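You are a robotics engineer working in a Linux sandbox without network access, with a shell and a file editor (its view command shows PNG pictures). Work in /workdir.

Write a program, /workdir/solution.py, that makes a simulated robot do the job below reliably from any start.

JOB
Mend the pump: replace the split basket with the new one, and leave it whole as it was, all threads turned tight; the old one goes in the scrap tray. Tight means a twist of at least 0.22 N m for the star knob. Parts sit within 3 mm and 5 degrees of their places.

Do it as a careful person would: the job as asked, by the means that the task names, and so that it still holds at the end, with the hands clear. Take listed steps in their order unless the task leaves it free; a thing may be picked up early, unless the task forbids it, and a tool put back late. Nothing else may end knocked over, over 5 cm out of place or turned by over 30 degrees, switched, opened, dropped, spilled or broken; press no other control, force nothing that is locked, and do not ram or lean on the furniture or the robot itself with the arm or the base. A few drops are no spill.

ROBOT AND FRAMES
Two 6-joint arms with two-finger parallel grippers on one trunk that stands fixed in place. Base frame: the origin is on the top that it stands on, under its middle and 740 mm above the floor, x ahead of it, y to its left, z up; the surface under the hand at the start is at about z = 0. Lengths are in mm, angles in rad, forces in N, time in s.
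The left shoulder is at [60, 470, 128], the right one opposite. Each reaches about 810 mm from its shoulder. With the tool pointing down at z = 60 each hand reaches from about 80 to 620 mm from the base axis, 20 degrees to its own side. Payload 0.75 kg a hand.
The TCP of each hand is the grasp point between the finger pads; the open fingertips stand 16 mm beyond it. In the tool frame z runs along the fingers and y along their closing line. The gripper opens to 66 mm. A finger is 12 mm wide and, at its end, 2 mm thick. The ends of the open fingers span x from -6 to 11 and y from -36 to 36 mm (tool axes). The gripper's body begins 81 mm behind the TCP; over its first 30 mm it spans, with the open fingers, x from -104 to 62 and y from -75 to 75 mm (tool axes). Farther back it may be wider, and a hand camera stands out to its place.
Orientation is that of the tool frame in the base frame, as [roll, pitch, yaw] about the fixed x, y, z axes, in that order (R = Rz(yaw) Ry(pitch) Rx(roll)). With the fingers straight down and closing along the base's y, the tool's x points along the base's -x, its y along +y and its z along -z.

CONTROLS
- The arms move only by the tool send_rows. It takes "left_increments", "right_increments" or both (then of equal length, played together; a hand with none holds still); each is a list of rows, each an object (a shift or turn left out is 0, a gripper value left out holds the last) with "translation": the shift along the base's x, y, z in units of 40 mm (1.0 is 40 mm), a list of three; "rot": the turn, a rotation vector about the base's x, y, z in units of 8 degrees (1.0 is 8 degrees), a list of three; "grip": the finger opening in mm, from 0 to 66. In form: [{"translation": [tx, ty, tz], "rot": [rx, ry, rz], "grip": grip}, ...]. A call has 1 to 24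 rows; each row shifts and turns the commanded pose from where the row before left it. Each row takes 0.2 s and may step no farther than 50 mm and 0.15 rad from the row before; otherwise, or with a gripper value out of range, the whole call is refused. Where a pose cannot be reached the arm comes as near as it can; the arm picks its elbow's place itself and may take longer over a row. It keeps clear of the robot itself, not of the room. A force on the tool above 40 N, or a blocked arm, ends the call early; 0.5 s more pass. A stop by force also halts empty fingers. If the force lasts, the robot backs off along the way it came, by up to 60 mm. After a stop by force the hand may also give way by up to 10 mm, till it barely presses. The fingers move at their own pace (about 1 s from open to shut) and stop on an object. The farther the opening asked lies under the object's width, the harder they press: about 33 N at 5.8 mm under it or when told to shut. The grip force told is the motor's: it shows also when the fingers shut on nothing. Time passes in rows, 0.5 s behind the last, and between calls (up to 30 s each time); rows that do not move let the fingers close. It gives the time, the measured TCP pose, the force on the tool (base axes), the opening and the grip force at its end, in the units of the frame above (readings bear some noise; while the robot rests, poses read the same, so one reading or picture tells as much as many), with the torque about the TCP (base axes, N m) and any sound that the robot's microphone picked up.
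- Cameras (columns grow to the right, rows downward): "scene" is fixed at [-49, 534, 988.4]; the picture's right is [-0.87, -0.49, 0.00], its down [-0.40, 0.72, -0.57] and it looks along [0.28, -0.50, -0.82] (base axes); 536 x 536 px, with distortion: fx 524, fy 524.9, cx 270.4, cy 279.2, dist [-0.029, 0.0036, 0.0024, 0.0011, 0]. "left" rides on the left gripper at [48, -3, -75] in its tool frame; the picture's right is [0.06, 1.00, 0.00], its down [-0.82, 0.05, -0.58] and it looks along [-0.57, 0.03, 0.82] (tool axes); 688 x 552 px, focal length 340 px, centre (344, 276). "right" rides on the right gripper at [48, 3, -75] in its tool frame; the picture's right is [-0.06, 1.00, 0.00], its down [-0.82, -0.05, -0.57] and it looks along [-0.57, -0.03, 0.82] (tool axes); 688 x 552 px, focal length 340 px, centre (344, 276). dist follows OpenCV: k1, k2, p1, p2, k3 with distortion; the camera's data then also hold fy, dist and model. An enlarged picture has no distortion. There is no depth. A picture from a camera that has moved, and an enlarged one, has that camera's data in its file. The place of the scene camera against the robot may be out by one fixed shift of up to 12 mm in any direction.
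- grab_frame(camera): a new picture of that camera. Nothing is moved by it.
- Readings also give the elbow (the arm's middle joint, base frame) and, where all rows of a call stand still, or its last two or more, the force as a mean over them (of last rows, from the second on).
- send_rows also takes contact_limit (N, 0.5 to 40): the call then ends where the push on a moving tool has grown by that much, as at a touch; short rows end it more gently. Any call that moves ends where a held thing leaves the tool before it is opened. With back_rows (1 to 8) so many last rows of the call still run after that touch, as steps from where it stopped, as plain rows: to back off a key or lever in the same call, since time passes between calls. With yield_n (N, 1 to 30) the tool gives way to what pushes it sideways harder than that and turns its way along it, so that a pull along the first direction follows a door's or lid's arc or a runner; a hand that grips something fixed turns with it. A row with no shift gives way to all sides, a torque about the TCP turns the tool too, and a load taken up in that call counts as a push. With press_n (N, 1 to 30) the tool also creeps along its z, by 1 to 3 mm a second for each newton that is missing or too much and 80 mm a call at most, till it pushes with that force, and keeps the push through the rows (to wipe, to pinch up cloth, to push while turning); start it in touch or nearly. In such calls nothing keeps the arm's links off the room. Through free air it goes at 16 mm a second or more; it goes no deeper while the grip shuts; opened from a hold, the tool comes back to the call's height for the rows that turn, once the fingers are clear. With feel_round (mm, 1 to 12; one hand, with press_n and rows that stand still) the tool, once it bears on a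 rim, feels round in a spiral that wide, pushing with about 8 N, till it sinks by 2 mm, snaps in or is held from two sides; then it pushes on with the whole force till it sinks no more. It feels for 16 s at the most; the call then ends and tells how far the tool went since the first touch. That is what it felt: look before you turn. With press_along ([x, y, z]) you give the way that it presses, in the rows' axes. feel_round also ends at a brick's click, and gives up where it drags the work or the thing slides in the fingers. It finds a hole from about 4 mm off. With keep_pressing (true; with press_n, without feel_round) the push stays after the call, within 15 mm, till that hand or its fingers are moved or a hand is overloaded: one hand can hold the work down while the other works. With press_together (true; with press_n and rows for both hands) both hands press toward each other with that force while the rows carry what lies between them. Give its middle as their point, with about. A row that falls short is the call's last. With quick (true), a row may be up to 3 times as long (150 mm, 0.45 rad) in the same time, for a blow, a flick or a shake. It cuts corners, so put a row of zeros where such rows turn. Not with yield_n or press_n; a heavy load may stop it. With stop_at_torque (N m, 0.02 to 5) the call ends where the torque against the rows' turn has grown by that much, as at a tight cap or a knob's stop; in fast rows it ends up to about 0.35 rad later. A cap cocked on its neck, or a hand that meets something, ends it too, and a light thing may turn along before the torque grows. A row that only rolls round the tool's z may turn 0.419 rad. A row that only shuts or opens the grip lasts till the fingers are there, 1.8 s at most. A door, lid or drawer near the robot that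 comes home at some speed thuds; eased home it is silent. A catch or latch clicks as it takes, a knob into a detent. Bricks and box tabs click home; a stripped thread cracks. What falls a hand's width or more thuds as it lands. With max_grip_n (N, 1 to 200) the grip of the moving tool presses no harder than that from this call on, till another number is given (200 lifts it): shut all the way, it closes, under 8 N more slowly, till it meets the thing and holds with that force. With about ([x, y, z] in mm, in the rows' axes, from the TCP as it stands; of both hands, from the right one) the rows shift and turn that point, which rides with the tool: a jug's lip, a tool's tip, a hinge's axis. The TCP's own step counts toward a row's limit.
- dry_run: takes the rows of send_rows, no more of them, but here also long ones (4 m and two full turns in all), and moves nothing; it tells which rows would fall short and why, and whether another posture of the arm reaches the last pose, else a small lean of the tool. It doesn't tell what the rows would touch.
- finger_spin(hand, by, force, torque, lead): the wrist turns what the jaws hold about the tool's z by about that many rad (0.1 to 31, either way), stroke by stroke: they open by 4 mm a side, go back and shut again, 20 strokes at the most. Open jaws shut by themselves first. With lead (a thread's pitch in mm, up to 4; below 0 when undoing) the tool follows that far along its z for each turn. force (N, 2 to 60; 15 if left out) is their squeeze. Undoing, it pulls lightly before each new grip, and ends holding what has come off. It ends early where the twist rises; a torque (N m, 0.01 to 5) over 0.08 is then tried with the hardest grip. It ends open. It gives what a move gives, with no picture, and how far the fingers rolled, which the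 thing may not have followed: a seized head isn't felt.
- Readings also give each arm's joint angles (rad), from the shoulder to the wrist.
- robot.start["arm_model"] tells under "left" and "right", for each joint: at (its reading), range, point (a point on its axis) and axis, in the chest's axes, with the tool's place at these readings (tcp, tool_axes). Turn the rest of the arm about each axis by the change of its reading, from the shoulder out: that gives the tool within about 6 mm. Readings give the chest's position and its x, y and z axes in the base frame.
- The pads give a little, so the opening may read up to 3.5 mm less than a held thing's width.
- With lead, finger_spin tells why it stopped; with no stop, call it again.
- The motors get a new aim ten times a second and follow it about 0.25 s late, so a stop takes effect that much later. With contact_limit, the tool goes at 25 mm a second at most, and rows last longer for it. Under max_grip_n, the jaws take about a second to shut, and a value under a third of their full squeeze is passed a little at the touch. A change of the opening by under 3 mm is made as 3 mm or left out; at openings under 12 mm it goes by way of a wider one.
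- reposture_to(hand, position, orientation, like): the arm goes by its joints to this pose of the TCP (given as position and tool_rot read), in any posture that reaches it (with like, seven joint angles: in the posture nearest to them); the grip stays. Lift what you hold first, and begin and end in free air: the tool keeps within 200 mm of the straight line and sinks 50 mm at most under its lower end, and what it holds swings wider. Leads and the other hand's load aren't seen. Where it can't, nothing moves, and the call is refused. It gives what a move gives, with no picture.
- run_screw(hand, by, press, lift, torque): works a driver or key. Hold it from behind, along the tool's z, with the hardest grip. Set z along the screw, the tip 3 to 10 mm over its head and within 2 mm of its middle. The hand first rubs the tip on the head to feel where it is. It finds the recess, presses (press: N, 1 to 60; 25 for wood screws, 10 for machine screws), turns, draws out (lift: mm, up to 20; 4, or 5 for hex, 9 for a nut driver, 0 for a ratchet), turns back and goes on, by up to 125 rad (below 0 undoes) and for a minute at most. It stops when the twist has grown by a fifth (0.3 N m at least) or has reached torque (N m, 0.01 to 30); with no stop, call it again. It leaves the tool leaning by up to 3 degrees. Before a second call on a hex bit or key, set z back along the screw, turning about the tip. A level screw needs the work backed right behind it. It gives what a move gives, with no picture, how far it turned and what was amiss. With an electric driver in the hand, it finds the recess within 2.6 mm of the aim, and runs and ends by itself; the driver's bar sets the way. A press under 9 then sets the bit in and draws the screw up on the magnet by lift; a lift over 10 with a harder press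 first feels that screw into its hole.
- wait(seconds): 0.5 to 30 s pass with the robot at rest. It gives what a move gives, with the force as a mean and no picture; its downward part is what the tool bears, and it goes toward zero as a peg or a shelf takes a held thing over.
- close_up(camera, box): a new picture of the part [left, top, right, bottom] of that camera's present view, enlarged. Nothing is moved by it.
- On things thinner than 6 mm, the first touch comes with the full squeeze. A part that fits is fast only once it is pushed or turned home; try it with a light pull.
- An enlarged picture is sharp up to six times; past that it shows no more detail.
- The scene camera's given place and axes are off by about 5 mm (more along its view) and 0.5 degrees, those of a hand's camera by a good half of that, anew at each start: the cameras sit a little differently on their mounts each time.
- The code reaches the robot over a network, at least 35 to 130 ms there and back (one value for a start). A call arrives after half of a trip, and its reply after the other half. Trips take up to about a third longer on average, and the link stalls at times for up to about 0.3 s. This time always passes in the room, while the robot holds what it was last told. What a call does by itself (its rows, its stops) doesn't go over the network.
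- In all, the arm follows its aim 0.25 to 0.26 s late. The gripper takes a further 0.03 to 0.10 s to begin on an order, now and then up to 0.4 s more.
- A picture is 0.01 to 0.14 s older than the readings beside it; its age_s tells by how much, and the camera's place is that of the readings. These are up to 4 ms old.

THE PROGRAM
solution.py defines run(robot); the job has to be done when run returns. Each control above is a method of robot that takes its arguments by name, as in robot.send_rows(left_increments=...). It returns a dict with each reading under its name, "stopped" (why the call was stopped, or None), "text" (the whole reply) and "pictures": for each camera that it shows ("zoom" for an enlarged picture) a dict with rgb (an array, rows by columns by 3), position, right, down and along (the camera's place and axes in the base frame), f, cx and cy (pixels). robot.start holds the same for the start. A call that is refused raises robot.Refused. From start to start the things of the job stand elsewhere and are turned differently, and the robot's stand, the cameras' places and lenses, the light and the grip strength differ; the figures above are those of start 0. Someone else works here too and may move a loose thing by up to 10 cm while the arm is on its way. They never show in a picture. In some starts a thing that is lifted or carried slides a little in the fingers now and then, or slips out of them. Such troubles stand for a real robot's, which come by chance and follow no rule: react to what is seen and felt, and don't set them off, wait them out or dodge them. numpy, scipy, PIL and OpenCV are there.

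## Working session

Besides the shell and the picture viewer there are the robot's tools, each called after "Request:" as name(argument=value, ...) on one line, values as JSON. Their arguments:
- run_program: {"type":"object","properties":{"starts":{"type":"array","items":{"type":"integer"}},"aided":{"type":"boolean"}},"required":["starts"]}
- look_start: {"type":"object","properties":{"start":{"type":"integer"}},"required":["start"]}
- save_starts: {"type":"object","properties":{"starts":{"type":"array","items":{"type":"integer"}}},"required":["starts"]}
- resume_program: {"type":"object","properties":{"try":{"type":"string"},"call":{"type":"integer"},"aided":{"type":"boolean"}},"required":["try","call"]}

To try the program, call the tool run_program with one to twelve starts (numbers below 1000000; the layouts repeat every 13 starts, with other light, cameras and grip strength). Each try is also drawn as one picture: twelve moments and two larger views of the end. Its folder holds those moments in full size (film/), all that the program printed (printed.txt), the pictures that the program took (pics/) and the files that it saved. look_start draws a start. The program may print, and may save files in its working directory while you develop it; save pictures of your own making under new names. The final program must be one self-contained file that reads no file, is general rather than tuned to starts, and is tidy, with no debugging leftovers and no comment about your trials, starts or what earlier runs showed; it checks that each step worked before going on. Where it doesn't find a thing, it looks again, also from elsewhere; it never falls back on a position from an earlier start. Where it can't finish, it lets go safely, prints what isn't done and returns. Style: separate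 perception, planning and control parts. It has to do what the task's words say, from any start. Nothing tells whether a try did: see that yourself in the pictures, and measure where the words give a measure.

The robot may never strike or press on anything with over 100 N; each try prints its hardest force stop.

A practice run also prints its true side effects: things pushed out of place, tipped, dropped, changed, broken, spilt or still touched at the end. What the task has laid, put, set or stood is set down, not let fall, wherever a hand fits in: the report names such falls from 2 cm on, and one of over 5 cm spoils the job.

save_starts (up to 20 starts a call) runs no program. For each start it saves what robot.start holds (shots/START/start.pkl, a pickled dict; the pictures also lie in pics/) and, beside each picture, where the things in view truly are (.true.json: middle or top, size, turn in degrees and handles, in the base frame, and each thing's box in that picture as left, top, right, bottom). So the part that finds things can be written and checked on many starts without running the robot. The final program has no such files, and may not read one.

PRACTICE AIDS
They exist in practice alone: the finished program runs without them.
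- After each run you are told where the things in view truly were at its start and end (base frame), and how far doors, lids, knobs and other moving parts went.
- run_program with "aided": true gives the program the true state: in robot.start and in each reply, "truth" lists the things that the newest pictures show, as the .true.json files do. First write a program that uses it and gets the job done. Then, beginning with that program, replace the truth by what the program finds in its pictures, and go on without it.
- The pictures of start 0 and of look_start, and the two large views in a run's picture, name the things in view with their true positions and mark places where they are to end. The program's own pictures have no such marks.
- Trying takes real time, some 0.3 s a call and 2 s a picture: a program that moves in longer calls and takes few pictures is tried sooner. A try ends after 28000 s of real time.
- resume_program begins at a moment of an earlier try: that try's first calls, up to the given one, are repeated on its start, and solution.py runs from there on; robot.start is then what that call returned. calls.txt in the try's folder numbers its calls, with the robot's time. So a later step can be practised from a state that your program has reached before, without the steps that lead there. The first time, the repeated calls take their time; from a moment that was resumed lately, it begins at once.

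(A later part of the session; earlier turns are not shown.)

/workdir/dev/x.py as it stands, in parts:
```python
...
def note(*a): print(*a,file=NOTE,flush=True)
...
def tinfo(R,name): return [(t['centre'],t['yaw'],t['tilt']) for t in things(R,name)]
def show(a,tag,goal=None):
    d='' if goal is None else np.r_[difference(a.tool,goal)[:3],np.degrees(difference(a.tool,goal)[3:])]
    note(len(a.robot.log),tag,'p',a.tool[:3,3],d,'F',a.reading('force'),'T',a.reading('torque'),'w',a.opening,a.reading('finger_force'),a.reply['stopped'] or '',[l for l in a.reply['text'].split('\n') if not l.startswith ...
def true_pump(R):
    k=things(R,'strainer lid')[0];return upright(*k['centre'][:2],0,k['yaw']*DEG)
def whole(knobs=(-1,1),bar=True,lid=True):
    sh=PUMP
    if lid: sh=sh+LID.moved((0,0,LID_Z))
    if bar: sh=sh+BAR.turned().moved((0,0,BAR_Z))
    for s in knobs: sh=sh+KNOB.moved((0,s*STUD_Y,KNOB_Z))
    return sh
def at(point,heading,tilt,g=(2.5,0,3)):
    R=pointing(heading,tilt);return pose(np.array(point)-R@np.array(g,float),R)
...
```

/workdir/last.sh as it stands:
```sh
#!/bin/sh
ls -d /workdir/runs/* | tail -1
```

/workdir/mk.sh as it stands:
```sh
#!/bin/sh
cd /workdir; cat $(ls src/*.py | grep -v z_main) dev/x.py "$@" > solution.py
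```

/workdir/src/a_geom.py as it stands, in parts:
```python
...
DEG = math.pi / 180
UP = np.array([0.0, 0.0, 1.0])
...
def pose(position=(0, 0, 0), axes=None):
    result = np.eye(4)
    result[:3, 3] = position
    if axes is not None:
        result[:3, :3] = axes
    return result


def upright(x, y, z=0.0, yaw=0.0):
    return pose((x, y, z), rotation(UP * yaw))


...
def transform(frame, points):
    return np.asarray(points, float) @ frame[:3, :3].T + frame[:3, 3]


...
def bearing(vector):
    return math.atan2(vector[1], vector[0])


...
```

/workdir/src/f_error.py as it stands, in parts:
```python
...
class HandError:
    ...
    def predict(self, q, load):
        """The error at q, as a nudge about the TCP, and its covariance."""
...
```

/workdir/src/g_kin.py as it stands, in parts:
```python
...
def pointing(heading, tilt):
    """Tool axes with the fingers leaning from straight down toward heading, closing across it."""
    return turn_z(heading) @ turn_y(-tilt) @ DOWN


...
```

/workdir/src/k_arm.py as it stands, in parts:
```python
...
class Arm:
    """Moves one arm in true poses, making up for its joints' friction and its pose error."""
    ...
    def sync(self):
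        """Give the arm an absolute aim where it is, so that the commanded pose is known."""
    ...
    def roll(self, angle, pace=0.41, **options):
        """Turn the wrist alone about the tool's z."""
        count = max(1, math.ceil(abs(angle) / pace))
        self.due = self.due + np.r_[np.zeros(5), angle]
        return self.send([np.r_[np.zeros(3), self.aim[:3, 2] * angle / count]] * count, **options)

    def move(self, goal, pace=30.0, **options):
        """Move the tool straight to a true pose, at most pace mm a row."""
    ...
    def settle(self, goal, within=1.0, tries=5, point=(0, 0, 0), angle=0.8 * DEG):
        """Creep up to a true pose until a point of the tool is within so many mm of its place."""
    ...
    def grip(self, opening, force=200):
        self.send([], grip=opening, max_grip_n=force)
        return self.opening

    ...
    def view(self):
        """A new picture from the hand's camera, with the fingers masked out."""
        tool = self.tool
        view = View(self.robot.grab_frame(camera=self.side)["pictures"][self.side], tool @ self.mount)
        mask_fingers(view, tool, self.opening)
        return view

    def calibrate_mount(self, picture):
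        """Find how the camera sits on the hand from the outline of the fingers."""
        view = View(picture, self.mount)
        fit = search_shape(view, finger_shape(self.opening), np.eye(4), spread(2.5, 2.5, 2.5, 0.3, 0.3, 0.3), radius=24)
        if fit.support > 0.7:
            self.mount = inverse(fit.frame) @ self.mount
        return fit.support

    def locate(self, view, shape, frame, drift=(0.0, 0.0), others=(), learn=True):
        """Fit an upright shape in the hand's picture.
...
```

```bash
cd /workdir; cat src/d_view.py src/e_hand.py src/f_error.py
```

```text
# =============================================================================
# Perception: fitting a shape to a picture
# =============================================================================


class View:
    """A picture, with the pose that its camera is believed to have."""

    def __init__(self, picture, frame=None):
        self.rgb = picture["rgb"]
        self.height, self.width = self.rgb.shape[:2]
        self.focal = np.array([picture["f"], picture.get("fy", picture["f"])])
        self.centre = np.array([picture["cx"], picture["cy"]]) - 0.5
        self.dist = picture.get("dist")
        if frame is None:
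            axes = np.column_stack([picture[name] for name in ("right", "down", "along")])
            frame = pose(picture["position"], Rotation.from_matrix(axes).as_matrix())
        self.frame = frame
        self.blocked = np.zeros((self.height, self.width), np.uint8)
        smooth = cv2.GaussianBlur(self.rgb.astype(np.float32), (0, 0), 0.7)
        red, green, blue = cv2.split(smooth + 12)
        self.layers = cv2.merge([np.sqrt((red + green + blue) / 3) / 4,
                                 (red - green) / (red + green) * 1.6,
                                 (green - blue) / (green + blue) * 1.6])

    @property
    def eye(self):
        return self.frame[:3, 3]

    def project(self, points):
        """Pixels and depths of points."""
        local = (np.asarray(points, float) - self.eye) @ self.frame[:3, :3]
        depth = local[..., 2]
        plane = local[..., :2] / np.maximum(depth, 1.0)[..., None]
        if self.dist is not None:
            k1, k2, p1, p2, k3 = self.dist
            x, y = np.clip(plane[..., 0], -1.5, 1.5), np.clip(plane[..., 1], -1.5, 1.5)
            r2 = x * x + y * y
            gain = 1 + r2 * (k1 + r2 * (k2 + r2 * k3))
            plane = np.stack([x * gain + 2 * p1 * x * y + p2 * (r2 + 2 * x * x),
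                              y * gain + p1 * (r2 + 2 * y * y) + 2 * p2 * x * y], -1)
        return plane * self.focal + self.centre, depth

    def on_level(self, pixel, z):
        """The point at height z that shows at pixel."""
        plane = (np.asarray(pixel, float) - self.centre) / self.focal
        if self.dist is not None:
            plane = cv2.undistortPoints(plane.reshape(1, 1, 2), np.eye(3), np.array(self.dist, float))[0, 0]
        ray = self.frame[:3, :3] @ np.r_[plane, 1.0]
        return self.eye + ray * (z - self.eye[2]) / min(ray[2], -1e-3)

    def shows(self, points, margin=4):
        """Which points fall in the picture, clear of its blocked parts."""
        pixel, depth = self.project(points)
        inside = ((depth > 15) & (pixel.min(-1) >= margin)
                  & (pixel[..., 0] < self.width - margin) & (pixel[..., 1] < self.height - margin))
        pixel = np.where(inside[..., None], pixel, 0).astype(int)
        return inside & (self.blocked[pixel[..., 1], pixel[..., 0]] == 0)

    def sample(self, image, pixels):
        grid = np.ascontiguousarray(pixels, np.float32)
        return cv2.remap(image, grid, None, cv2.INTER_LINEAR, borderMode=cv2.BORDER_REPLICATE)


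def visible_edges(view, shape, frame, others=()):
    """The shape's edge points that the view should show; others are (shape, frame) in the way."""
    edges = shape.edges_from(transform(inverse(frame), view.eye))
    points = transform(frame, edges[:, :3])
    keep = view.shows(points)
    for other, place, slack in [(shape, frame, 0.8)] + [(s, f, -1.0) for s, f in others]:
        back = inverse(place)
        keep &= ~other.hides(transform(back, view.eye), transform(back, points), slack)
    edges = edges[keep]
    pixels, _ = view.project(points[keep])
    ahead, _ = view.project(transform(frame, edges[:, :3] + 0.5 * edges[:, 3:6]))
    scale = 0.5 * view.focal[0] / np.maximum(view.project(points[keep])[1], 1)
    return edges[np.linalg.norm(ahead - pixels, axis=1) > 0.2 * scale]


def edge_pixels(view, edges, frame):
    """Pixels of edge points, and the unit normals there that point off their faces."""
    pixels, _ = view.project(transform(frame, edges[:, :3]))
    tangent = view.project(transform(frame, edges[:, :3] + 0.5 * edges[:, 3:6]))[0] - pixels
    out = view.project(transform(frame, edges[:, :3] + 0.5 * edges[:, 6:9]))[0] - pixels
    normal = np.c_[tangent[:, 1], -tangent[:, 0]] / np.maximum(np.linalg.norm(tangent, axis=1), 1e-9)[:, None]
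    return pixels, normal * np.where((normal * out).sum(1) < 0, -1, 1)[:, None]


def contrast(slope, cues):
    """How strongly the slopes of the three layers (points x samples x 3) speak for each cue."""
    light, red, yellow = slope[..., 0], slope[..., 1], slope[..., 2]
    by_cue = [np.sqrt(light ** 2 + red ** 2 + yellow ** 2), -light, light, -red, -yellow]
    return np.choose(cues.astype(int)[:, None], by_cue)


def find_edges(view, pixels, normals, cues, reach):
    """Search along each normal; gives the offset of the likeliest edge and its weight."""
    count = int(reach) + 3
    steps = np.arange(-count, count + 1)
    grid = pixels[:, None] + steps[None, :, None] * normals[:, None]
    sideways = np.c_[-normals[:, 1], normals[:, 0]][:, None]
    profile = np.mean([view.sample(view.layers, grid + s * sideways) for s in (-2, -1, 0, 1, 2)], axis=0)
    slope = contrast((profile[:, 2:] - profile[:, :-2]) / 2, cues)
    left, middle, right = slope[:, :-2], slope[:, 1:-1], slope[:, 2:]
    offset = steps[2:-2] + np.clip(0.5 * (left - right) / np.minimum(left - 2 * middle + right, -1e-9), -0.5, 0.5)
    strength = np.where((middle > np.maximum(left, 0)) & (middle >= right), middle, 0)
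    weight = np.clip((strength - 0.012) / 0.03, 0, 1)
    best = np.argmax(weight * np.sqrt(strength) * np.exp(-2 * (offset / reach) ** 2), axis=1)
    index = np.arange(len(pixels))
    return offset[index, best], weight[index, best]


@dataclass
class Fit:
    frame: np.ndarray        # the fitted pose
    information: np.ndarray  # what the picture alone tells about a nudge about the pivot
    support: float           # share of the expected edge points that were found in place
    count: int               # number of expected edge points


def fit_shape(view, shape, frame, doubt, pivot=None, others=(), reach=12.0, start=None):
    """Move shape from frame until its edges match the picture's.

    doubt is the covariance of frame as a nudge about pivot; start is a better first guess.
    """
    pivot = frame[:3, 3] if pivot is None else pivot
    prior = np.linalg.inv(doubt)
    change = np.zeros(6)
    if start is not None:
        motion = start @ inverse(frame)
        change = np.r_[transform(motion, pivot) - pivot, rotation_vector(motion[:3, :3])]
    probes = np.diag([0.05, 0.05, 0.05, 3e-4, 3e-4, 3e-4])
    information, support, count = np.zeros((6, 6)), 0.0, 0
    for search in [r for r in (32, 24, 16, 12, 8, 6, 4) if r <= reach] + [3, 2.5, 2.5]:
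        now = nudge(change, pivot) @ frame
        edges = visible_edges(view, shape, now, others)
        if len(edges) < 8:
            return Fit(frame, np.zeros((6, 6)), 0.0, len(edges))
        pixels, normals = edge_pixels(view, edges, now)
        offset, weight = find_edges(view, pixels, normals, edges[:, 9], search)
        jacobian = np.column_stack([
            ((view.project(transform(nudge(change + probe, pivot) @ frame, edges[:, :3]))[0] - pixels)
             * normals).sum(1) / probe.sum() for probe in probes])
        step = np.zeros(6)
        for tolerance in (search, search / 2, search / 3, search / 3):
            trust = weight / (1 + ((offset - jacobian @ step) / tolerance) ** 2) ** 2 / (0.7 + search / 3) ** 2
            information = jacobian.T @ (trust[:, None] * jacobian)
            step = np.linalg.solve(information + prior, jacobian.T @ (trust * offset) - prior @ change)
        change += step
        support = float(np.mean((weight > 0.2) & (np.abs(offset - jacobian @ step) < 1.2)))
        count = len(edges)
    return Fit(nudge(change, pivot) @ frame, information, support, count)


def best_guess(view, shape, guesses, others=(), blur=2.0):
    """Scores of many poses of shape by the contrast along its edges, in a blurred picture."""
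    layers = cv2.GaussianBlur(view.layers, (0, 0), blur)
    scores = []
    for frame in guesses:
        edges = visible_edges(view, shape, frame, others)
        if len(edges) < 8:
            scores.append(0.0)
            continue
        pixels, normals = edge_pixels(view, edges, frame)
        slope = view.sample(layers, (pixels + blur * normals)[:, None]) - view.sample(layers, (pixels - blur * normals)[:, None])
        scores.append(float(np.clip(contrast(slope, edges[:, 9]), -0.1, 0.25).mean()))
    return np.array(scores)


def best_shifts(view, shape, frame, radius, others=(), keep=3):
    """Poses near frame at which the outline, slid up to radius pixels over the picture, matches best."""
    edges = visible_edges(view, shape, frame, others)
    if len(edges) < 8:
        return [frame]
    edges = edges[::1 + len(edges) // 250]
    pixels, normals = edge_pixels(view, edges, frame)
    layers = cv2.GaussianBlur(view.layers, (0, 0), 2.5)
    steps = np.arange(-radius, radius + 1, 3.0)
    shifts = np.stack(np.meshgrid(steps, steps), -1).reshape(-1, 2)
    grid = pixels[:, None] + shifts[None]
    slope = view.sample(layers, grid + 3 * normals[:, None]) - view.sample(layers, grid - 3 * normals[:, None])
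    free = view.sample(view.blocked, grid) == 0
    score = (np.clip(contrast(slope, edges[:, 9]), -0.1, 0.3) * free).mean(0).reshape(len(steps), -1).astype(np.float32)
    peaks = np.flatnonzero(score >= cv2.dilate(score, np.ones((5, 5))))
    middle = transform(frame, edges[:, :3]).mean(0)
    depth = view.project(middle)[1]
    return [shifted(frame, view.frame[:3, :2] @ shifts[i] * depth / view.focal[0])
            for i in peaks[np.argsort(-score.flat[peaks])[:keep]]]


def search_shape(view, shape, frame, doubt, pivot=None, others=(), radius=45):
    """Like fit_shape, for a frame that may be out by up to radius pixels."""
    starts = [None] + best_shifts(view, shape, frame, radius, others)
    fits = [fit_shape(view, shape, frame, doubt, pivot, others, 12, start) for start in starts]
    most = max(fit.count for fit in fits)
    return max(fits, key=lambda fit: fit.support * min(fit.count, 0.8 * most))


def finger_shape(opening):
    """The outline of the two fingers as the hand camera sees it, in the tool frame."""
    shape = Shape()
    for s in (-1, 1):
        near, far, root, back, heel = finger_corners(opening, s)[:5]
        shape += line(near, far, (0, -s, 0), DARK, 1.0) + line(far, root, (0, -s, 0), DARK, 2.0)
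        shape += line(back, heel, (1, 0, 1), DARK, 1.5)
    return shape


def finger_corners(opening, side):
    corners = np.array([[8.05, 0.05, 16.1], [-1.4, -0.15, 15.5], [-19.7, 5.0, -35.0],
                        [8.05, 2.05, 16.1], [15.6, 17.0, -20.0], [20.5, 26.7, -43.3],
                        [-29.0, 7.5, -60.0], [19.5, 12.0, -32.0], [19.5, 70.0, -32.0], [-29.0, 70.0, -60.0]])
    return (corners + (0, opening / 2, 0)) * (1, side, 1)


def mask_fingers(view, tool, opening):
    """Block the parts of a hand camera's view that its own fingers cover."""
    for side in (-1, 1):
        pixels = view.project(transform(tool, finger_corners(opening, side)))[0]
        for corners in ([3, 0, 1, 6, 9, 5], [7, 8, 9, 6]):
            cv2.fillPoly(view.blocked, [np.round(pixels[corners]).astype(np.int32)], 1)
    view.blocked = cv2.dilate(view.blocked, np.ones((9, 9), np.uint8))


# =============================================================================
# Perception: where a hand truly is
# =============================================================================


class HandError:
    """Learns how far the true tool pose lies from the one the motors read.

    A Gaussian process over the joint angles: joint offsets, sag under the arm's own
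    weight and under a load, a shift of the whole frame, and a small local remainder.
    """

    def __init__(self, chain):
        self.chain = chain
        self.postures, self.bases, self.errors, self.noises = [], [], [], []
        self.gram = np.zeros((0, 0))

    def basis(self, q, load):
        axes, points, tool = self.chain.links(q)
        jacobian = self.chain.jacobian(q)
        masses = [(points[1] + points[2]) / 2, (points[2] + points[3]) / 2, (points[3] + tool[:3, 3]) / 2]
        carried = [[], masses, masses[1:], masses[2:], masses[2:], []]
        weight = np.array([sum(np.cross(m - p, -UP) @ a for m in ms) for a, p, ms in zip(axes, points, carried)])
        frame = np.eye(6)
        frame[:3, 3:] = np.cross(np.eye(3), tool[:3, 3] - self.chain.shoulder).T
        own = np.kron(np.eye(2), tool[:3, :3])
        return np.hstack([jacobian * 1.6 * DEG,
                          jacobian * weight * [0, 1 / 700, 1 / 400, 1 / 100, 1 / 100, 0] * 0.6 * DEG,
                          jacobian * -jacobian[2] * load / 2000 * 0.5 * DEG,
                          frame * [5, 5, 2, 0.2 * DEG, 0.2 * DEG, 0.5 * DEG],
                          own * [0.7, 0.7, 0.7, 0.3 * DEG, 0.3 * DEG, 0.3 * DEG]])

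    @staticmethod
    def local(q, other):
        return math.exp(-0.5 * float((((q - other) / [0.3, 0.3, 0.4, 0.5, 0.4, 1.0]) ** 2).sum())) * spread(
            0.8, 0.8, 0.8, 0.2, 0.2, 0.2)

    def links_to(self, q, basis):
        blocks = [basis @ b.T + self.local(q, p) for p, b in zip(self.postures, self.bases)]
        return np.hstack(blocks) if blocks else np.zeros((6, 0))

    def predict(self, q, load):
        """The error at q, as a nudge about the TCP, and its covariance."""
        basis = self.basis(q, load)
        links = self.links_to(q, basis)
        doubt = basis @ basis.T + self.local(q, q)
        if not self.errors:
            return np.zeros(6), doubt
        gain = np.linalg.solve(self.gram, links.T).T
        return gain @ np.concatenate(self.errors), doubt - gain @ links.T

    def learn(self, q, load, error, noise):
        basis = self.basis(q, load)
        links = self.links_to(q, basis)
        self.gram = np.block([[self.gram, links.T], [links, basis @ basis.T + self.local(q, q) + noise]])
        self.postures.append(q)
        self.bases.append(basis)
        self.errors.append(error)
```

```bash
cd /workdir; cat src/g_kin.py src/k_arm.py; cat dev/x.py dev/env.py dev/dbg.py; cat dev/e7.py
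```

```text
# =============================================================================
# Planning: what an arm can reach
# =============================================================================

DOWN = np.diag([-1.0, 1.0, -1.0])


def turn_y(angle):
    c, s = math.cos(angle), math.sin(angle)
    return np.array([[c, 0, s], [0, 1, 0], [-s, 0, c]])


def turn_z(angle):
    c, s = math.cos(angle), math.sin(angle)
    return np.array([[c, -s, 0], [s, c, 0], [0, 0, 1]])


def pointing(heading, tilt):
    """Tool axes with the fingers leaning from straight down toward heading, closing across it."""
    return turn_z(heading) @ turn_y(-tilt) @ DOWN


class Chain:
    """One arm's links.  Angles: waist, shoulder, elbow bend, forearm roll, wrist bend, wrist roll."""

    def __init__(self, start, side):
        model = start["arm_model"][side]
        points = np.array(model["point"]) + start["chest position"]
        tcp = np.array(model["tcp"]) + start["chest position"]
        self.shoulder = points[1]
        self.upper, self.fore, self.hand = (length(points[3] - points[1]), length(points[5] - points[3]),
                                            length(tcp - points[5]))
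        used = [0, 1, 3, 4, 5, 6]
        zero = self.angles(pose(tcp, Rotation.from_matrix(np.array(model["tool_axes"]).T).as_matrix()))
        zero = (zero - np.array(model["at"])[used]) * [0, 1, 1, 0, 1, 0]
        self.low, self.high = np.array(model["range"])[used].T + zero

    def wrist_offset(self, tool):
        return tool[:3, 3] - self.hand * tool[:3, 2] - self.shoulder

    def angles(self, tool):
        offset = self.wrist_offset(tool)
        span = min(length(offset), self.upper + self.fore - 1e-3)
        bend = math.acos(max(-1.0, (span ** 2 - self.upper ** 2 - self.fore ** 2) / (2 * self.upper * self.fore)))
        shoulder = (math.atan2(math.hypot(offset[0], offset[1]), offset[2])
                    - math.atan2(self.fore * math.sin(bend), self.upper + self.fore * math.cos(bend)))
        rest = (turn_z(bearing(offset)) @ turn_y(shoulder + bend)).T @ tool[:3, :3]
        return np.array([bearing(offset), shoulder, bend, math.atan2(rest[1, 2], rest[0, 2]),
                         math.acos(np.clip(rest[2, 2], -1, 1)), math.atan2(rest[2, 1], -rest[2, 0])])

    def links(self, q):
        """Joint axes, points on them, and the tool's pose."""
        waist = turn_z(q[0])
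        fore = waist @ turn_y(q[1] + q[2])
        rolled = fore @ turn_z(q[3])
        axes = rolled @ turn_y(q[4]) @ turn_z(q[5])
        elbow = self.shoulder + self.upper * (waist @ turn_y(q[1]))[:, 2]
        wrist = elbow + self.fore * fore[:, 2]
        return (np.array([UP, waist[:, 1], waist[:, 1], fore[:, 2], rolled[:, 1], axes[:, 2]]),
                np.array([self.shoulder, self.shoulder, elbow, wrist, wrist, wrist]),
                pose(wrist + self.hand * axes[:, 2], axes))

    def tool(self, q):
        return self.links(q)[2]

    def jacobian(self, q):
        axes, points, tool = self.links(q)
        return np.vstack([np.cross(axes, tool[:3, 3] - points).T, axes.T])

    def ease(self, tool):
        """How well a pose is within reach: 1 is comfortable, below 0 is out of reach."""
        q = self.angles(tool)
        span = length(self.wrist_offset(tool))
        return min(1.0, (self.upper + self.fore - 4 - span) / 30, (span - 220) / 60, (q[4] - 0.35) / 0.3,
                   (min((q - self.low).min(), (self.high - q).min()) - 0.04) / 0.15)


# =============================================================================
# Control: one arm
# =============================================================================

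OPEN = 66.0
SLACK = np.array([2.0, 13.0, 5.5, 2.5, 3.5, 3.0]) / 1000   # how far each joint trails its aim, rad
STILL = np.zeros(6)


class Failure(Exception):
    """A step did not work."""


class Arm:
    """Moves one arm in true poses, making up for its joints' friction and its pose error."""

    def __init__(self, robot, side):
        self.robot, self.side = robot, side
        self.chain = Chain(robot.start, side)
        self.error = HandError(self.chain)
        self.reply = robot.start
        self.mount = inverse(self.read) @ View(robot.start["pictures"][side]).frame
        self.aim = self.read       # the commanded pose
        self.due = self.q          # the joint angles that the aim should give in free air
        self.sag = np.array([0.0, 15.0, 8.0, 0.0, 0.0, 0.0]) / 1000
        self.load = 0.0            # weight in the hand, N

    # --- readings ---

    def reading(self, name):
        return self.reply[f"{self.side}_{name}"]

    @property
    def read(self):
        return pose(self.reading("position"), Rotation.from_euler("xyz", self.reading("tool_rot")).as_matrix())

    @property
    def q(self):
        return self.chain.angles(self.read)

    @property
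    def opening(self):
        return self.reading("gripper_width")

    @property
    def tool(self):
        """The true pose of the tool, as well as it is known."""
        read = self.read
        return nudge(self.error.predict(self.q, self.load)[0], read[:3, 3]) @ read

    def to_read(self, tool):
        """What the motors read when the tool truly is at this pose."""
        read = tool
        for _ in range(2):
            error = self.error.predict(self.chain.angles(read), self.load)[0]
            read = pose(tool[:3, 3] - error[:3], rotation(-error[3:]) @ tool[:3, :3])
        return read

    # --- commands ---

    def send(self, steps, grip=None, **options):
        """Play pose steps as rows, after a row that sets the grip; gives why it was stopped, if it was."""
        rows = [{"translation": [float(v) for v in step[:3] / 40], "rot": [float(v) for v in step[3:] / (8 * DEG)]}
                for step in steps]
        if grip is not None:
            rows.insert(0, {"grip": float(grip)})
        for step in steps:
            self.aim = nudge(step, self.aim[:3, 3]) @ self.aim
        for first in range(0, len(rows), 24):
            self.reply = self.robot.send_rows(**{f"{self.side}_increments": rows[first:first + 24]}, **options)
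            if self.reply["stopped"]:
                self.aim, self.due = self.read, self.q
                break
        return self.reply["stopped"]

    def sync(self):
        """Give the arm an absolute aim where it is, so that the commanded pose is known."""
        aim = self.chain.tool(self.q - self.sag)
        angles = Rotation.from_matrix(aim[:3, :3]).as_euler("xyz")
        try:
            self.reply = self.robot.reposture_to(hand=self.side, position=[float(v) for v in aim[:3, 3]],
                                                 orientation=[float(v) for v in angles],
                                                 like=list(self.reading("joint angles")))
        except self.robot.Refused:
            return
        self.aim, self.due = aim, self.q

    def follow(self, path, free=True, rest=1, **options):
        """Follow poses as the motors read them, each joint's aim leading it by its slack.

        In free air the sag of the joints is learnt from where they end.
        """
        due, aim = (self.q if free else self.due), self.chain.angles(self.aim)
        before, steps, driven = self.aim, [], np.zeros(6, bool)
        for waypoint in path:
            wanted = self.chain.angles(waypoint)
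            moves = np.abs(wanted - due) > 0.0008
            aim = np.where(moves, wanted - self.sag + np.sign(wanted - due) * SLACK, aim)
            due, driven = np.where(moves, wanted, due), driven | moves
            after = self.chain.tool(aim)
            step = difference(after, before)
            parts = math.ceil(max(length(step[:3]) / 48, length(step[3:]) / 0.145, 1e-9))
            steps += [step / parts] * parts
            before = after
        self.due = due
        stopped = self.send(steps + [STILL] * rest, **options)
        if free and not stopped:
            self.sag += 0.7 * np.clip(self.q - due, -0.02, 0.02) * driven
        return stopped

    def roll(self, angle, pace=0.41, **options):
        """Turn the wrist alone about the tool's z."""
        count = max(1, math.ceil(abs(angle) / pace))
        self.due = self.due + np.r_[np.zeros(5), angle]
        return self.send([np.r_[np.zeros(3), self.aim[:3, 2] * angle / count]] * count, **options)

    def move(self, goal, pace=30.0, **options):
        """Move the tool straight to a true pose, at most pace mm a row."""
        begin = self.read
        change = difference(self.to_read(goal), begin)
        count = max(1, math.ceil(1.3 * max(length(change[:3]) / pace, length(change[3:]) / min(0.12, pace / 150))))
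        shares = np.arange(1, count + 1) / count
        shares = shares - 0.05 * np.sin(2 * math.pi * shares)
        return self.follow([nudge(change * share, begin[:3, 3]) @ begin for share in shares], **options)

    def settle(self, goal, within=1.0, tries=5, point=(0, 0, 0), angle=0.8 * DEG):
        """Creep up to a true pose until a point of the tool is within so many mm of its place."""
        for _ in range(tries):
            tool = self.tool
            miss = length(transform(goal, point) - transform(tool, point))
            if miss < within and length(difference(goal, tool)[3:]) < angle:
                return True
            self.move(goal, pace=12)
        return False

    def grip(self, opening, force=200):
        self.send([], grip=opening, max_grip_n=force)
        return self.opening

    # --- camera ---

    def view(self):
        """A new picture from the hand's camera, with the fingers masked out."""
        tool = self.tool
        view = View(self.robot.grab_frame(camera=self.side)["pictures"][self.side], tool @ self.mount)
        mask_fingers(view, tool, self.opening)
        return view

    def calibrate_mount(self, picture):
        """Find how the camera sits on the hand from the outline of the fingers."""
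        view = View(picture, self.mount)
        fit = search_shape(view, finger_shape(self.opening), np.eye(4), spread(2.5, 2.5, 2.5, 0.3, 0.3, 0.3), radius=24)
        if fit.support > 0.7:
            self.mount = inverse(fit.frame) @ self.mount
        return fit.support

    def locate(self, view, shape, frame, drift=(0.0, 0.0), others=(), learn=True):
        """Fit an upright shape in the hand's picture.

        drift (mm, degrees) is how far the thing may lie from frame on its level. What is
        seen is shared between the thing's place and the hand's error. Gives the thing's
        new frame and the fit, or None for the frame where it was not found.
        """
        tool, pivot = self.tool, self.tool[:3, 3]
        own = self.error.predict(self.q, self.load)[1] + spread(0.3, 0.3, 0.3, 0.1, 0.1, 0.1)
        lever = np.eye(6)
        lever[:3, 3:] = np.cross(np.eye(3), pivot - frame[:3, 3]).T
        loose = lever @ spread(drift[0], drift[0], 0, 0, 0, drift[1]) @ lever.T
        depth = max(80.0, view.project(transform(frame, shape.edges[:, :3].mean(0)))[1])
        radius = 1000 * math.sqrt(np.trace(own[3:, 3:])) + 1000 * math.sqrt(np.trace((own + loose)[:3, :3]) / 3) / depth
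        fit = search_shape(view, shape, frame, 2 * own + loose, pivot, others, int(np.clip(radius, 12, 90)))
        if fit.support < 0.55 or fit.count < 30:
            return None, fit
        noise = np.linalg.inv(fit.information / 3 + np.linalg.inv(100 * (own + loose)))
        noise += spread(0.15, 0.15, 0.15, 0.05, 0.05, 0.05)
        seen = difference(fit.frame @ inverse(frame) @ tool, tool)
        moved = nudge(loose @ np.linalg.solve(own + loose + noise, seen), pivot) @ frame
        if learn:
            self.error.learn(self.q, self.load, difference(frame @ inverse(fit.frame) @ tool, self.read), noise + loose)
        return upright(moved[0, 3], moved[1, 3], frame[2, 3], yaw_of(moved)), fit

import pickle,time
np.set_printoptions(precision=1,suppress=True,linewidth=200)
class Rec:
    """logs calls; keeps notes in a file instead of stdout"""
    def __init__(s,robot):
        s.r=robot;s.start=robot.start;s.Refused=robot.Refused;s.log=[];s.truth=robot.start.get('truth');s.np=0
    def __getattr__(s,name):
        f=getattr(s.r,name)
        def g(**k):
            r=f(**k)
            if 'truth' in r:s.truth=r['truth']
            s.log.append((name,k,{a:(b if a!='pictures' else {c:{x:y for x,y in p.items() if x!='rgb'} for c,p in b.items()}) for a,b in r.items()},None,None))
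            return r
        return g
    def save(s): pickle.dump(s.log,open('log.pkl','wb'))
NOTE=open('notes.txt','w')
def note(*a): print(*a,file=NOTE,flush=True)
def things(R,name): return [t for t in R.truth if t['name']==name and 'centre' in t]
def tinfo(R,name): return [(t['centre'],t['yaw'],t['tilt']) for t in things(R,name)]
def show(a,tag,goal=None):
    d='' if goal is None else np.r_[difference(a.tool,goal)[:3],np.degrees(difference(a.tool,goal)[3:])]
    note(len(a.robot.log),tag,'p',a.tool[:3,3],d,'F',a.reading('force'),'T',a.reading('torque'),'w',a.opening,a.reading('finger_force'),a.reply['stopped'] or '',[l for l in a.reply['text'].split('\n') if not l.startswith(('left','right','t:','chest'))] or '')
def true_pump(R):
    k=things(R,'strainer lid')[0];return upright(*k['centre'][:2],0,k['yaw']*DEG)
def whole(knobs=(-1,1),bar=True,lid=True):
    sh=PUMP
    if lid: sh=sh+LID.moved((0,0,LID_Z))
    if bar: sh=sh+BAR.turned().moved((0,0,BAR_Z))
    for s in knobs: sh=sh+KNOB.moved((0,s*STUD_Y,KNOB_Z))
    return sh
def at(point,heading,tilt,g=(2.5,0,3)):
    R=pointing(heading,tilt);return pose(np.array(point)-R@np.array(g,float),R)
def run(robot):
    R=Rec(robot)
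    try: main(R)
    finally: R.save()
import glob
for _f in sorted(glob.glob('/workdir/src/*.py'))+['/workdir/dev/dbg.py','/workdir/dev/bundle.py']:
    exec(compile(open(_f).read(),_f,'exec'))
import json,pickle,glob,os,cv2,numpy as np
np.set_printoptions(precision=2,suppress=True,linewidth=200)
def load(path):
    path=path.replace('.png','')
    d=json.load(open(path+'.json'));d['rgb']=cv2.imread(path+'.png')[:,:,::-1].copy();return d
COL=[(255,255,0),(0,255,0),(0,255,255),(255,0,255),(0,128,255)]
def draw(view,items,scale=1,gain=1.0):
    im=cv2.resize(np.clip(view.rgb*gain,0,255).astype(np.uint8),None,fx=scale,fy=scale,interpolation=cv2.INTER_CUBIC)
    for it in items:
        shape,frame=it[:2];others=it[2] if len(it)>2 else ()
        e=visible_edges(view,shape,frame,others)
        if not len(e):continue
        px,n=edge_pixels(view,e,frame)
        for p,c in zip(px,e[:,9]):
            q=(p+.5)*scale-.5
            cv2.circle(im,(int(round(q[0]*16)),int(round(q[1]*16))),12,COL[int(c)],-1,cv2.LINE_AA,4)
    return im
def sheet(ims,path='/tmp/a.png',cols=3,scale=1.0):
    if scale!=1: ims=[cv2.resize(i,None,fx=scale,fy=scale,interpolation=cv2.INTER_AREA) for i in ims]
    h=max(i.shape[0] for i in ims);w=max(i.shape[1] for i in ims);cols=min(cols,len(ims))
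    W=np.zeros((h*((len(ims)+cols-1)//cols),w*cols,3),np.uint8)
    for j,i in enumerate(ims): W[(j//cols)*h:(j//cols)*h+i.shape[0],(j%cols)*w:(j%cols)*w+i.shape[1]]=i
    cv2.imwrite(path,W[:,:,::-1])
def main(R):
    a=Arm(R,'left');note('mount',a.calibrate_mount(R.start['pictures']['left']));a.sync()
    F=true_pump(R);K=transform(F,(0,84,244));tilt=16*DEG;G=(0,0,5)
    head=bearing(K-a.chain.shoulder)
    a.move(at((250,300,380),head,tilt))
    for dz,t in((70,35),(35,22)):
        g=at(K+UP*dz,head,t*DEG,G);a.move(g);show(a,'hover',g)
        f=a.locate(a.view(),whole(),F)[1];note(f.support,f.count,a.error.predict(a.q,0)[0]*[1,1,1,57,57,57],a.chain.ease(g))
    a.grip(54);g=at(K,head,tilt,G);a.move(g,pace=8);show(a,'down',g);a.locate(a.view(),whole(),F)
    for i in range(4):a.move(g,pace=12);show(a,'settle',g)
    a.grip(0,20);show(a,'grip',g)
    x=0
    for dx in(3,3,3,3,3,-3,-3,-3,-3,-3,-3,-3,-3,-3,10,10):
        x+=dx;gg=at(K,head+x*DEG,tilt,G);a.follow([a.to_read(gg)],free=False);show(a,f'x={x}',gg);note(tinfo(R,'star knob')[1])
        if a.reading('torque')[2]>.45:note('enough')
    a.grip(54);a.settle(g)
    a.roll(2.7);a.due=a.q
    for n in range(7):
        a.roll(-5.4,grip=0,max_grip_n=5);show(a,'stroke',None);note(tinfo(R,'star knob'))
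        a.roll(5.4,grip=54)
        K=K+UP*1.07;g=at(K,head,tilt,G)@upright(0,0,0,2.7);show(a,'back',g);a.settle(g,1.5,2)
    a.view()
```

```bash
cd /workdir; cat > dev/e8.py <<'EOF'
def cam_at(point,heading,tilt,dist,row=170):
    """tool pose from which the camera sees point at that picture row"""
    R=pointing(heading,tilt);ang=35*DEG+math.atan((276-row)/340)
    return pose(np.array(point)-R@(np.array([48,0,-75])+dist*np.array([-math.sin(ang),0,math.cos(ang)])),R)
def main(R):
    a=Arm(R,'left');note('mount',a.calibrate_mount(R.start['pictures']['left']));a.sync()
    F=true_pump(R);K=transform(F,(0,84,244));G=(0,0,5)
    head=bearing(K-a.chain.shoulder)
    def look(sh=None):
        f=a.locate(a.view(),sh or whole(),F)[1];note('fit',round(f.support,2),f.count,a.error.predict(a.q,0)[0]*[1,1,1,57,57,57])
    a.move(cam_at(transform(F,(0,0,200)),head,-10*DEG,280));look()
    g=at(K+UP*45,head,0,G);a.move(g);show(a,'hover',g);look()
    a.grip(54);g=at(K,head,0,G);a.move(g,pace=8);show(a,'down',g);look()
    a.settle(g,.8);show(a,'settled',g)
    a.roll(-2.7);show(a,'rolled');look();g=at(K,head,0,G)@upright(0,0,0,-2.7);show(a,'at -2.7',g)
    a.roll(5.4);show(a,'rolled');look();g=at(K,head,0,G)@upright(0,0,0,2.7);show(a,'at +2.7',g)
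    a.settle(g,.8);show(a,'settled',g)
    for n in range(11):
        st=a.roll(-5.4,grip=0,max_grip_n=20 if n==0 else 8);show(a,'stroke',None);note(n,tinfo(R,'star knob'),tinfo(R,'strainer lid'))
        if st: break
        a.roll(5.4,grip=54)
        K=K+UP*1.07;g=at(K,head,0,G)@upright(0,0,0,2.7);show(a,'back',g);a.settle(g,1.5,2)
    a.view()
EOF
./mk.sh dev/e8.py
```

```text
(no output)
```

Request:
run_program(starts=[1], aided=true)

```text
start 1: the program ran to its end; ended at 136 s after 58 calls; force stops 0; side effects: none; picture: runs/011_start1/film.png
truly, at the start (base frame, mm): pool pump middle [179.0, 27.0, 117.0], turned -92.0 degrees; new basket middle [367.0, -331.0, 64.0], turned -114.0 degrees; strainer lid middle [183.0, 100.0, 184.0], turned -92.0 degrees; clamp bar middle [183.0, 100.0, 216.0], turned -2.0 degrees; star knob middle [99.0, 103.0, 237.0], turned -92.0 degrees; star knob middle [266.0, 96.0, 237.0], turned -92.0 degrees; split basket middle [183.0, 100.0, 117.0], turned -92.0 degrees; scrap tray top [420.0, -12.0, 4.0], turned 120.0 degrees
truly, at the end (base frame, mm): pool pump middle [179.0, 27.0, 117.0], turned -92.0 degrees; new basket middle [367.0, -331.0, 64.0], turned -114.0 degrees; strainer lid middle [183.0, 100.0, 184.0], turned -92.0 degrees; clamp bar middle [183.0, 100.0, 216.0], turned -2.0 degrees; star knob middle [99.0, 103.0, 237.0], turned -92.0 degrees; star knob middle [267.0, 96.0, 245.0], turned 61.0 degrees; split basket middle [183.0, 100.0, 117.0], turned -92.0 degrees; scrap tray top [420.0, -12.0, 4.0], turned 120.0 degrees; scrap tray middle [420.0, -12.0, 18.0], turned 120.0 degrees
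```

```bash
cd /workdir; cat $(./last.sh)/notes.txt | cut -c1-260
```

```text
mount 0.9841269841269841
fit 0.8 395 [ 4.3  5.1 -0.3  1.7 -0.3  0.2]
4 hover p [268.8  97.6 291.3] [ 1.8  0.5 -2.7  0.1  0.2  0.1] F [-3.5, 4.8, -3.8] T [-0.07, -0.12, 0.03] w 66.1 0.1  
fit 0.91 220 [ 4.3  6.3 -0.1  1.7  0.3 -0. ]
7 down p [268.3  96.9 245.3] [ 1.3 -0.2 -3.7  0.4  0.5 -0.3] F [2.8, -6.1, 3.3] T [0.1, 0.09, -0.03] w 54.0 0.1  
fit 0.91 182 [ 4.6  6.3  0.1  1.8  0.3 -0.1]
11 settled p [266.6  97.  249. ] [-0.3 -0.  -0.   0.  -0.  -0.1] F [2.7, -5.7, 2.2] T [0.08, 0.07, 0.01] w 54.0 0.0  
12 rolled p [265.9  99.2 250.2]  F [1.1, -1.8, 0.5] T [0.06, 0.04, 0.02] w 54.0 0.1  
fit 0.82 184 [5.  6.1 0.2 1.5 0.3 0.1]
13 at -2.7 p [266.6  98.8 250.5] [-0.3  1.7  1.5 -0.3 -0.3 -0.7] F [1.1, -1.8, 0.5] T [0.06, 0.04, 0.02] w 54.0 0.1  
14 rolled p [267.2  99.  251.3]  F [1.1, -2.0, 0.3] T [0.12, 0.04, 0.02] w 54.0 0.1  
fit 0.81 267 [ 4.6  6.5 -0.2  1.7  0.3 -0.4]
15 at +2.7 p [266.9  99.2 251.1] [-0.   2.1  2.1 -0.2 -0.5 -0. ] F [1.1, -2.0, 0.3] T [0.12, 0.04, 0.02] w 54.0 0.1  
20 settled p [267.2  96.2 246.7] [ 0.3 -0.9 -2.3  0.1 -0.1 -0.1] F [0.5, -2.4, 2.1] T [0.12, 0.05, -0.01] w 54.0 0.0  
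21 stroke p [267.3  95.9 247.5]  F [-0.9, -1.4, 5.2] T [-0.02, 0.04, -0.05] w 38.8 16.0  
0 [([99.0, 103.0, 237.0], -92.0, 0), ([266.0, 96.0, 238.0], -144.0, 0)] [([183.0, 100.0, 184.0], -92.0, 0)]
22 back p [267.5  97.5 246.2] [ 0.6  0.4 -3.9  0.4  0.1  0.7] F [-1.5, 2.6, -1.1] T [-0.09, -0.03, -0.02] w 53.6 0.1  
25 stroke p [267.2  97.  252.4]  F [1.1, -2.2, -0.8] T [-0.05, 0.04, -0.06] w 38.4 5.3  
1 [([99.0, 103.0, 237.0], -92.0, 0), ([266.0, 96.0, 240.0], 165.0, 0)] [([183.0, 100.0, 184.0], -92.0, 0)]
26 back p [268.1  98.1 253.2] [ 1.1  1.   2.1 -0.1 -0.3  1.1] F [2.1, -3.2, 1.2] T [-0.05, 0.03, 0.02] w 54.3 0.1  
29 stroke p [267.3  96.1 251.8]  F [1.9, -0.8, 6.2] T [0.16, 0.01, -0.09] w 38.4 7.1  
2 [([99.0, 103.0, 237.0], -92.0, 0), ([266.0, 96.0, 241.0], 111.0, 0)] [([183.0, 100.0, 184.0], -92.0, 0)]
30 back p [265.2  96.3 249.3] [-1.7 -0.8 -2.9  0.1  0.2  1. ] F [-0.8, 2.3, -1.7] T [-0.09, -0.02, -0.01] w 54.3 0.0  
33 stroke p [267.2  95.9 252.7]  F [3.2, -2.0, -0.7] T [-0.04, -0.05, -0.07] w 39.1 6.5  
3 [([99.0, 103.0, 237.0], -92.0, 0), ([266.0, 96.0, 242.0], 59.0, 0)] [([182.0, 100.0, 184.0], -92.0, 0)]
34 back p [265.4  96.9 253.9] [-1.5 -0.2  0.6 -0.4 -0.   0.6] F [0.3, -1.8, -0.4] T [0.07, 0.08, 0.03] w 54.3 0.1  
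37 stroke p [267.5  96.8 251.7]  F [-1.7, 2.9, 2.3] T [-0.05, 0.11, -0.07] w 38.8 6.2  
4 [([99.0, 103.0, 237.0], -92.0, 0), ([266.0, 96.0, 243.0], 8.0, 0)] [([183.0, 100.0, 184.0], -92.0, 0)]
38 back p [267.6  96.7 250.5] [ 0.7 -0.4 -3.9  0.3  0.1  0.7] F [-0.8, 1.4, -0.6] T [-0.02, 0.0, 0.04] w 54.0 0.1  
40 stroke p [267.4  97.  256.2]  F [0.6, -0.4, -0.9] T [-0.01, 0.03, -0.01] w 38.4 5.4  
5 [([99.0, 103.0, 237.0], -92.0, 0), ([266.0, 96.0, 244.0], -44.0, 0)] [([183.0, 100.0, 184.0], -92.0, 0)]
41 back p [266.5  97.  259. ] [-0.4 -0.1  3.6 -0.  -0.2  0.5] F [1.6, -2.7, 1.7] T [0.08, 0.03, -0.02] w 54.3 0.0  
44 stroke p [267.2  96.7 254.6]  F [2.1, -3.7, 0.0] T [0.13, 0.0, 0.01] w 38.8 6.0  
6 [([99.0, 103.0, 237.0], -92.0, 0), ([266.0, 96.0, 245.0], -95.0, 0)] [([183.0, 100.0, 184.0], -92.0, 0)]
45 back p [266.8  98.1 256. ] [-0.1  1.  -0.5  0.1  0.2  0.5] F [-0.5, 0.7, -1.5] T [0.04, 0.0, 0.01] w 54.0 0.0  
46 stroke p [267.4  97.1 256.7]  F [0.5, -0.7, 1.2] T [-0.09, 0.02, 0.01] w 39.1 5.8  
7 [([99.0, 103.0, 237.0], -92.0, 0), ([267.0, 96.0, 245.0], -146.0, 0)] [([183.0, 100.0, 184.0], -92.0, 0)]
47 back p [266.8  98.  255.5] [-0.1  0.9 -2.  -0.1  0.1  0.7] F [2.3, -3.7, 2.8] T [0.11, 0.02, 0.0] w 54.3 0.0  
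50 stroke p [267.   96.5 257.7]  F [0.5, -0.8, -0.7] T [-0.03, 0.07, -0.01] w 38.8 5.3  
8 [([99.0, 103.0, 237.0], -92.0, 0), ([266.0, 96.0, 245.0], 163.0, 1)] [([183.0, 100.0, 184.0], -92.0, 0)]
51 back p [266.6  97.3 259.3] [-0.3  0.2  0.7 -0.1 -0.1  0.6] F [-0.9, 1.4, -1.8] T [-0.03, -0.08, 0.0] w 53.6 0.1  
52 stroke p [267.   96.8 260.3]  F [0.9, -2.1, 0.2] T [0.09, 0.02, -0.01] w 38.4 6.3  
9 [([99.0, 103.0, 237.0], -92.0, 0), ([266.0, 96.0, 245.0], 112.0, 1)] [([183.0, 100.0, 184.0], -92.0, 0)]
53 back p [266.1  97.1 259.9] [-0.8 -0.   0.2 -0.3 -0.2  0.7] F [-0.2, -0.4, 0.6] T [0.03, 0.0, -0.03] w 54.3 0.0  
55 stroke p [267.6  96.4 261.7]  F [-1.3, 0.1, -0.2] T [0.09, 0.08, -0.05] w 39.1 6.4  
10 [([99.0, 103.0, 237.0], -92.0, 0), ([267.0, 96.0, 245.0], 60.0, 0)] [([183.0, 100.0, 184.0], -92.0, 0)]
56 back p [268.8  97.  258.7] [ 1.9 -0.1 -2.1  0.1 -0.   0.7] F [-1.6, 2.9, -2.0] T [-0.09, -0.06, -0.03] w 54.3 0.2  
```

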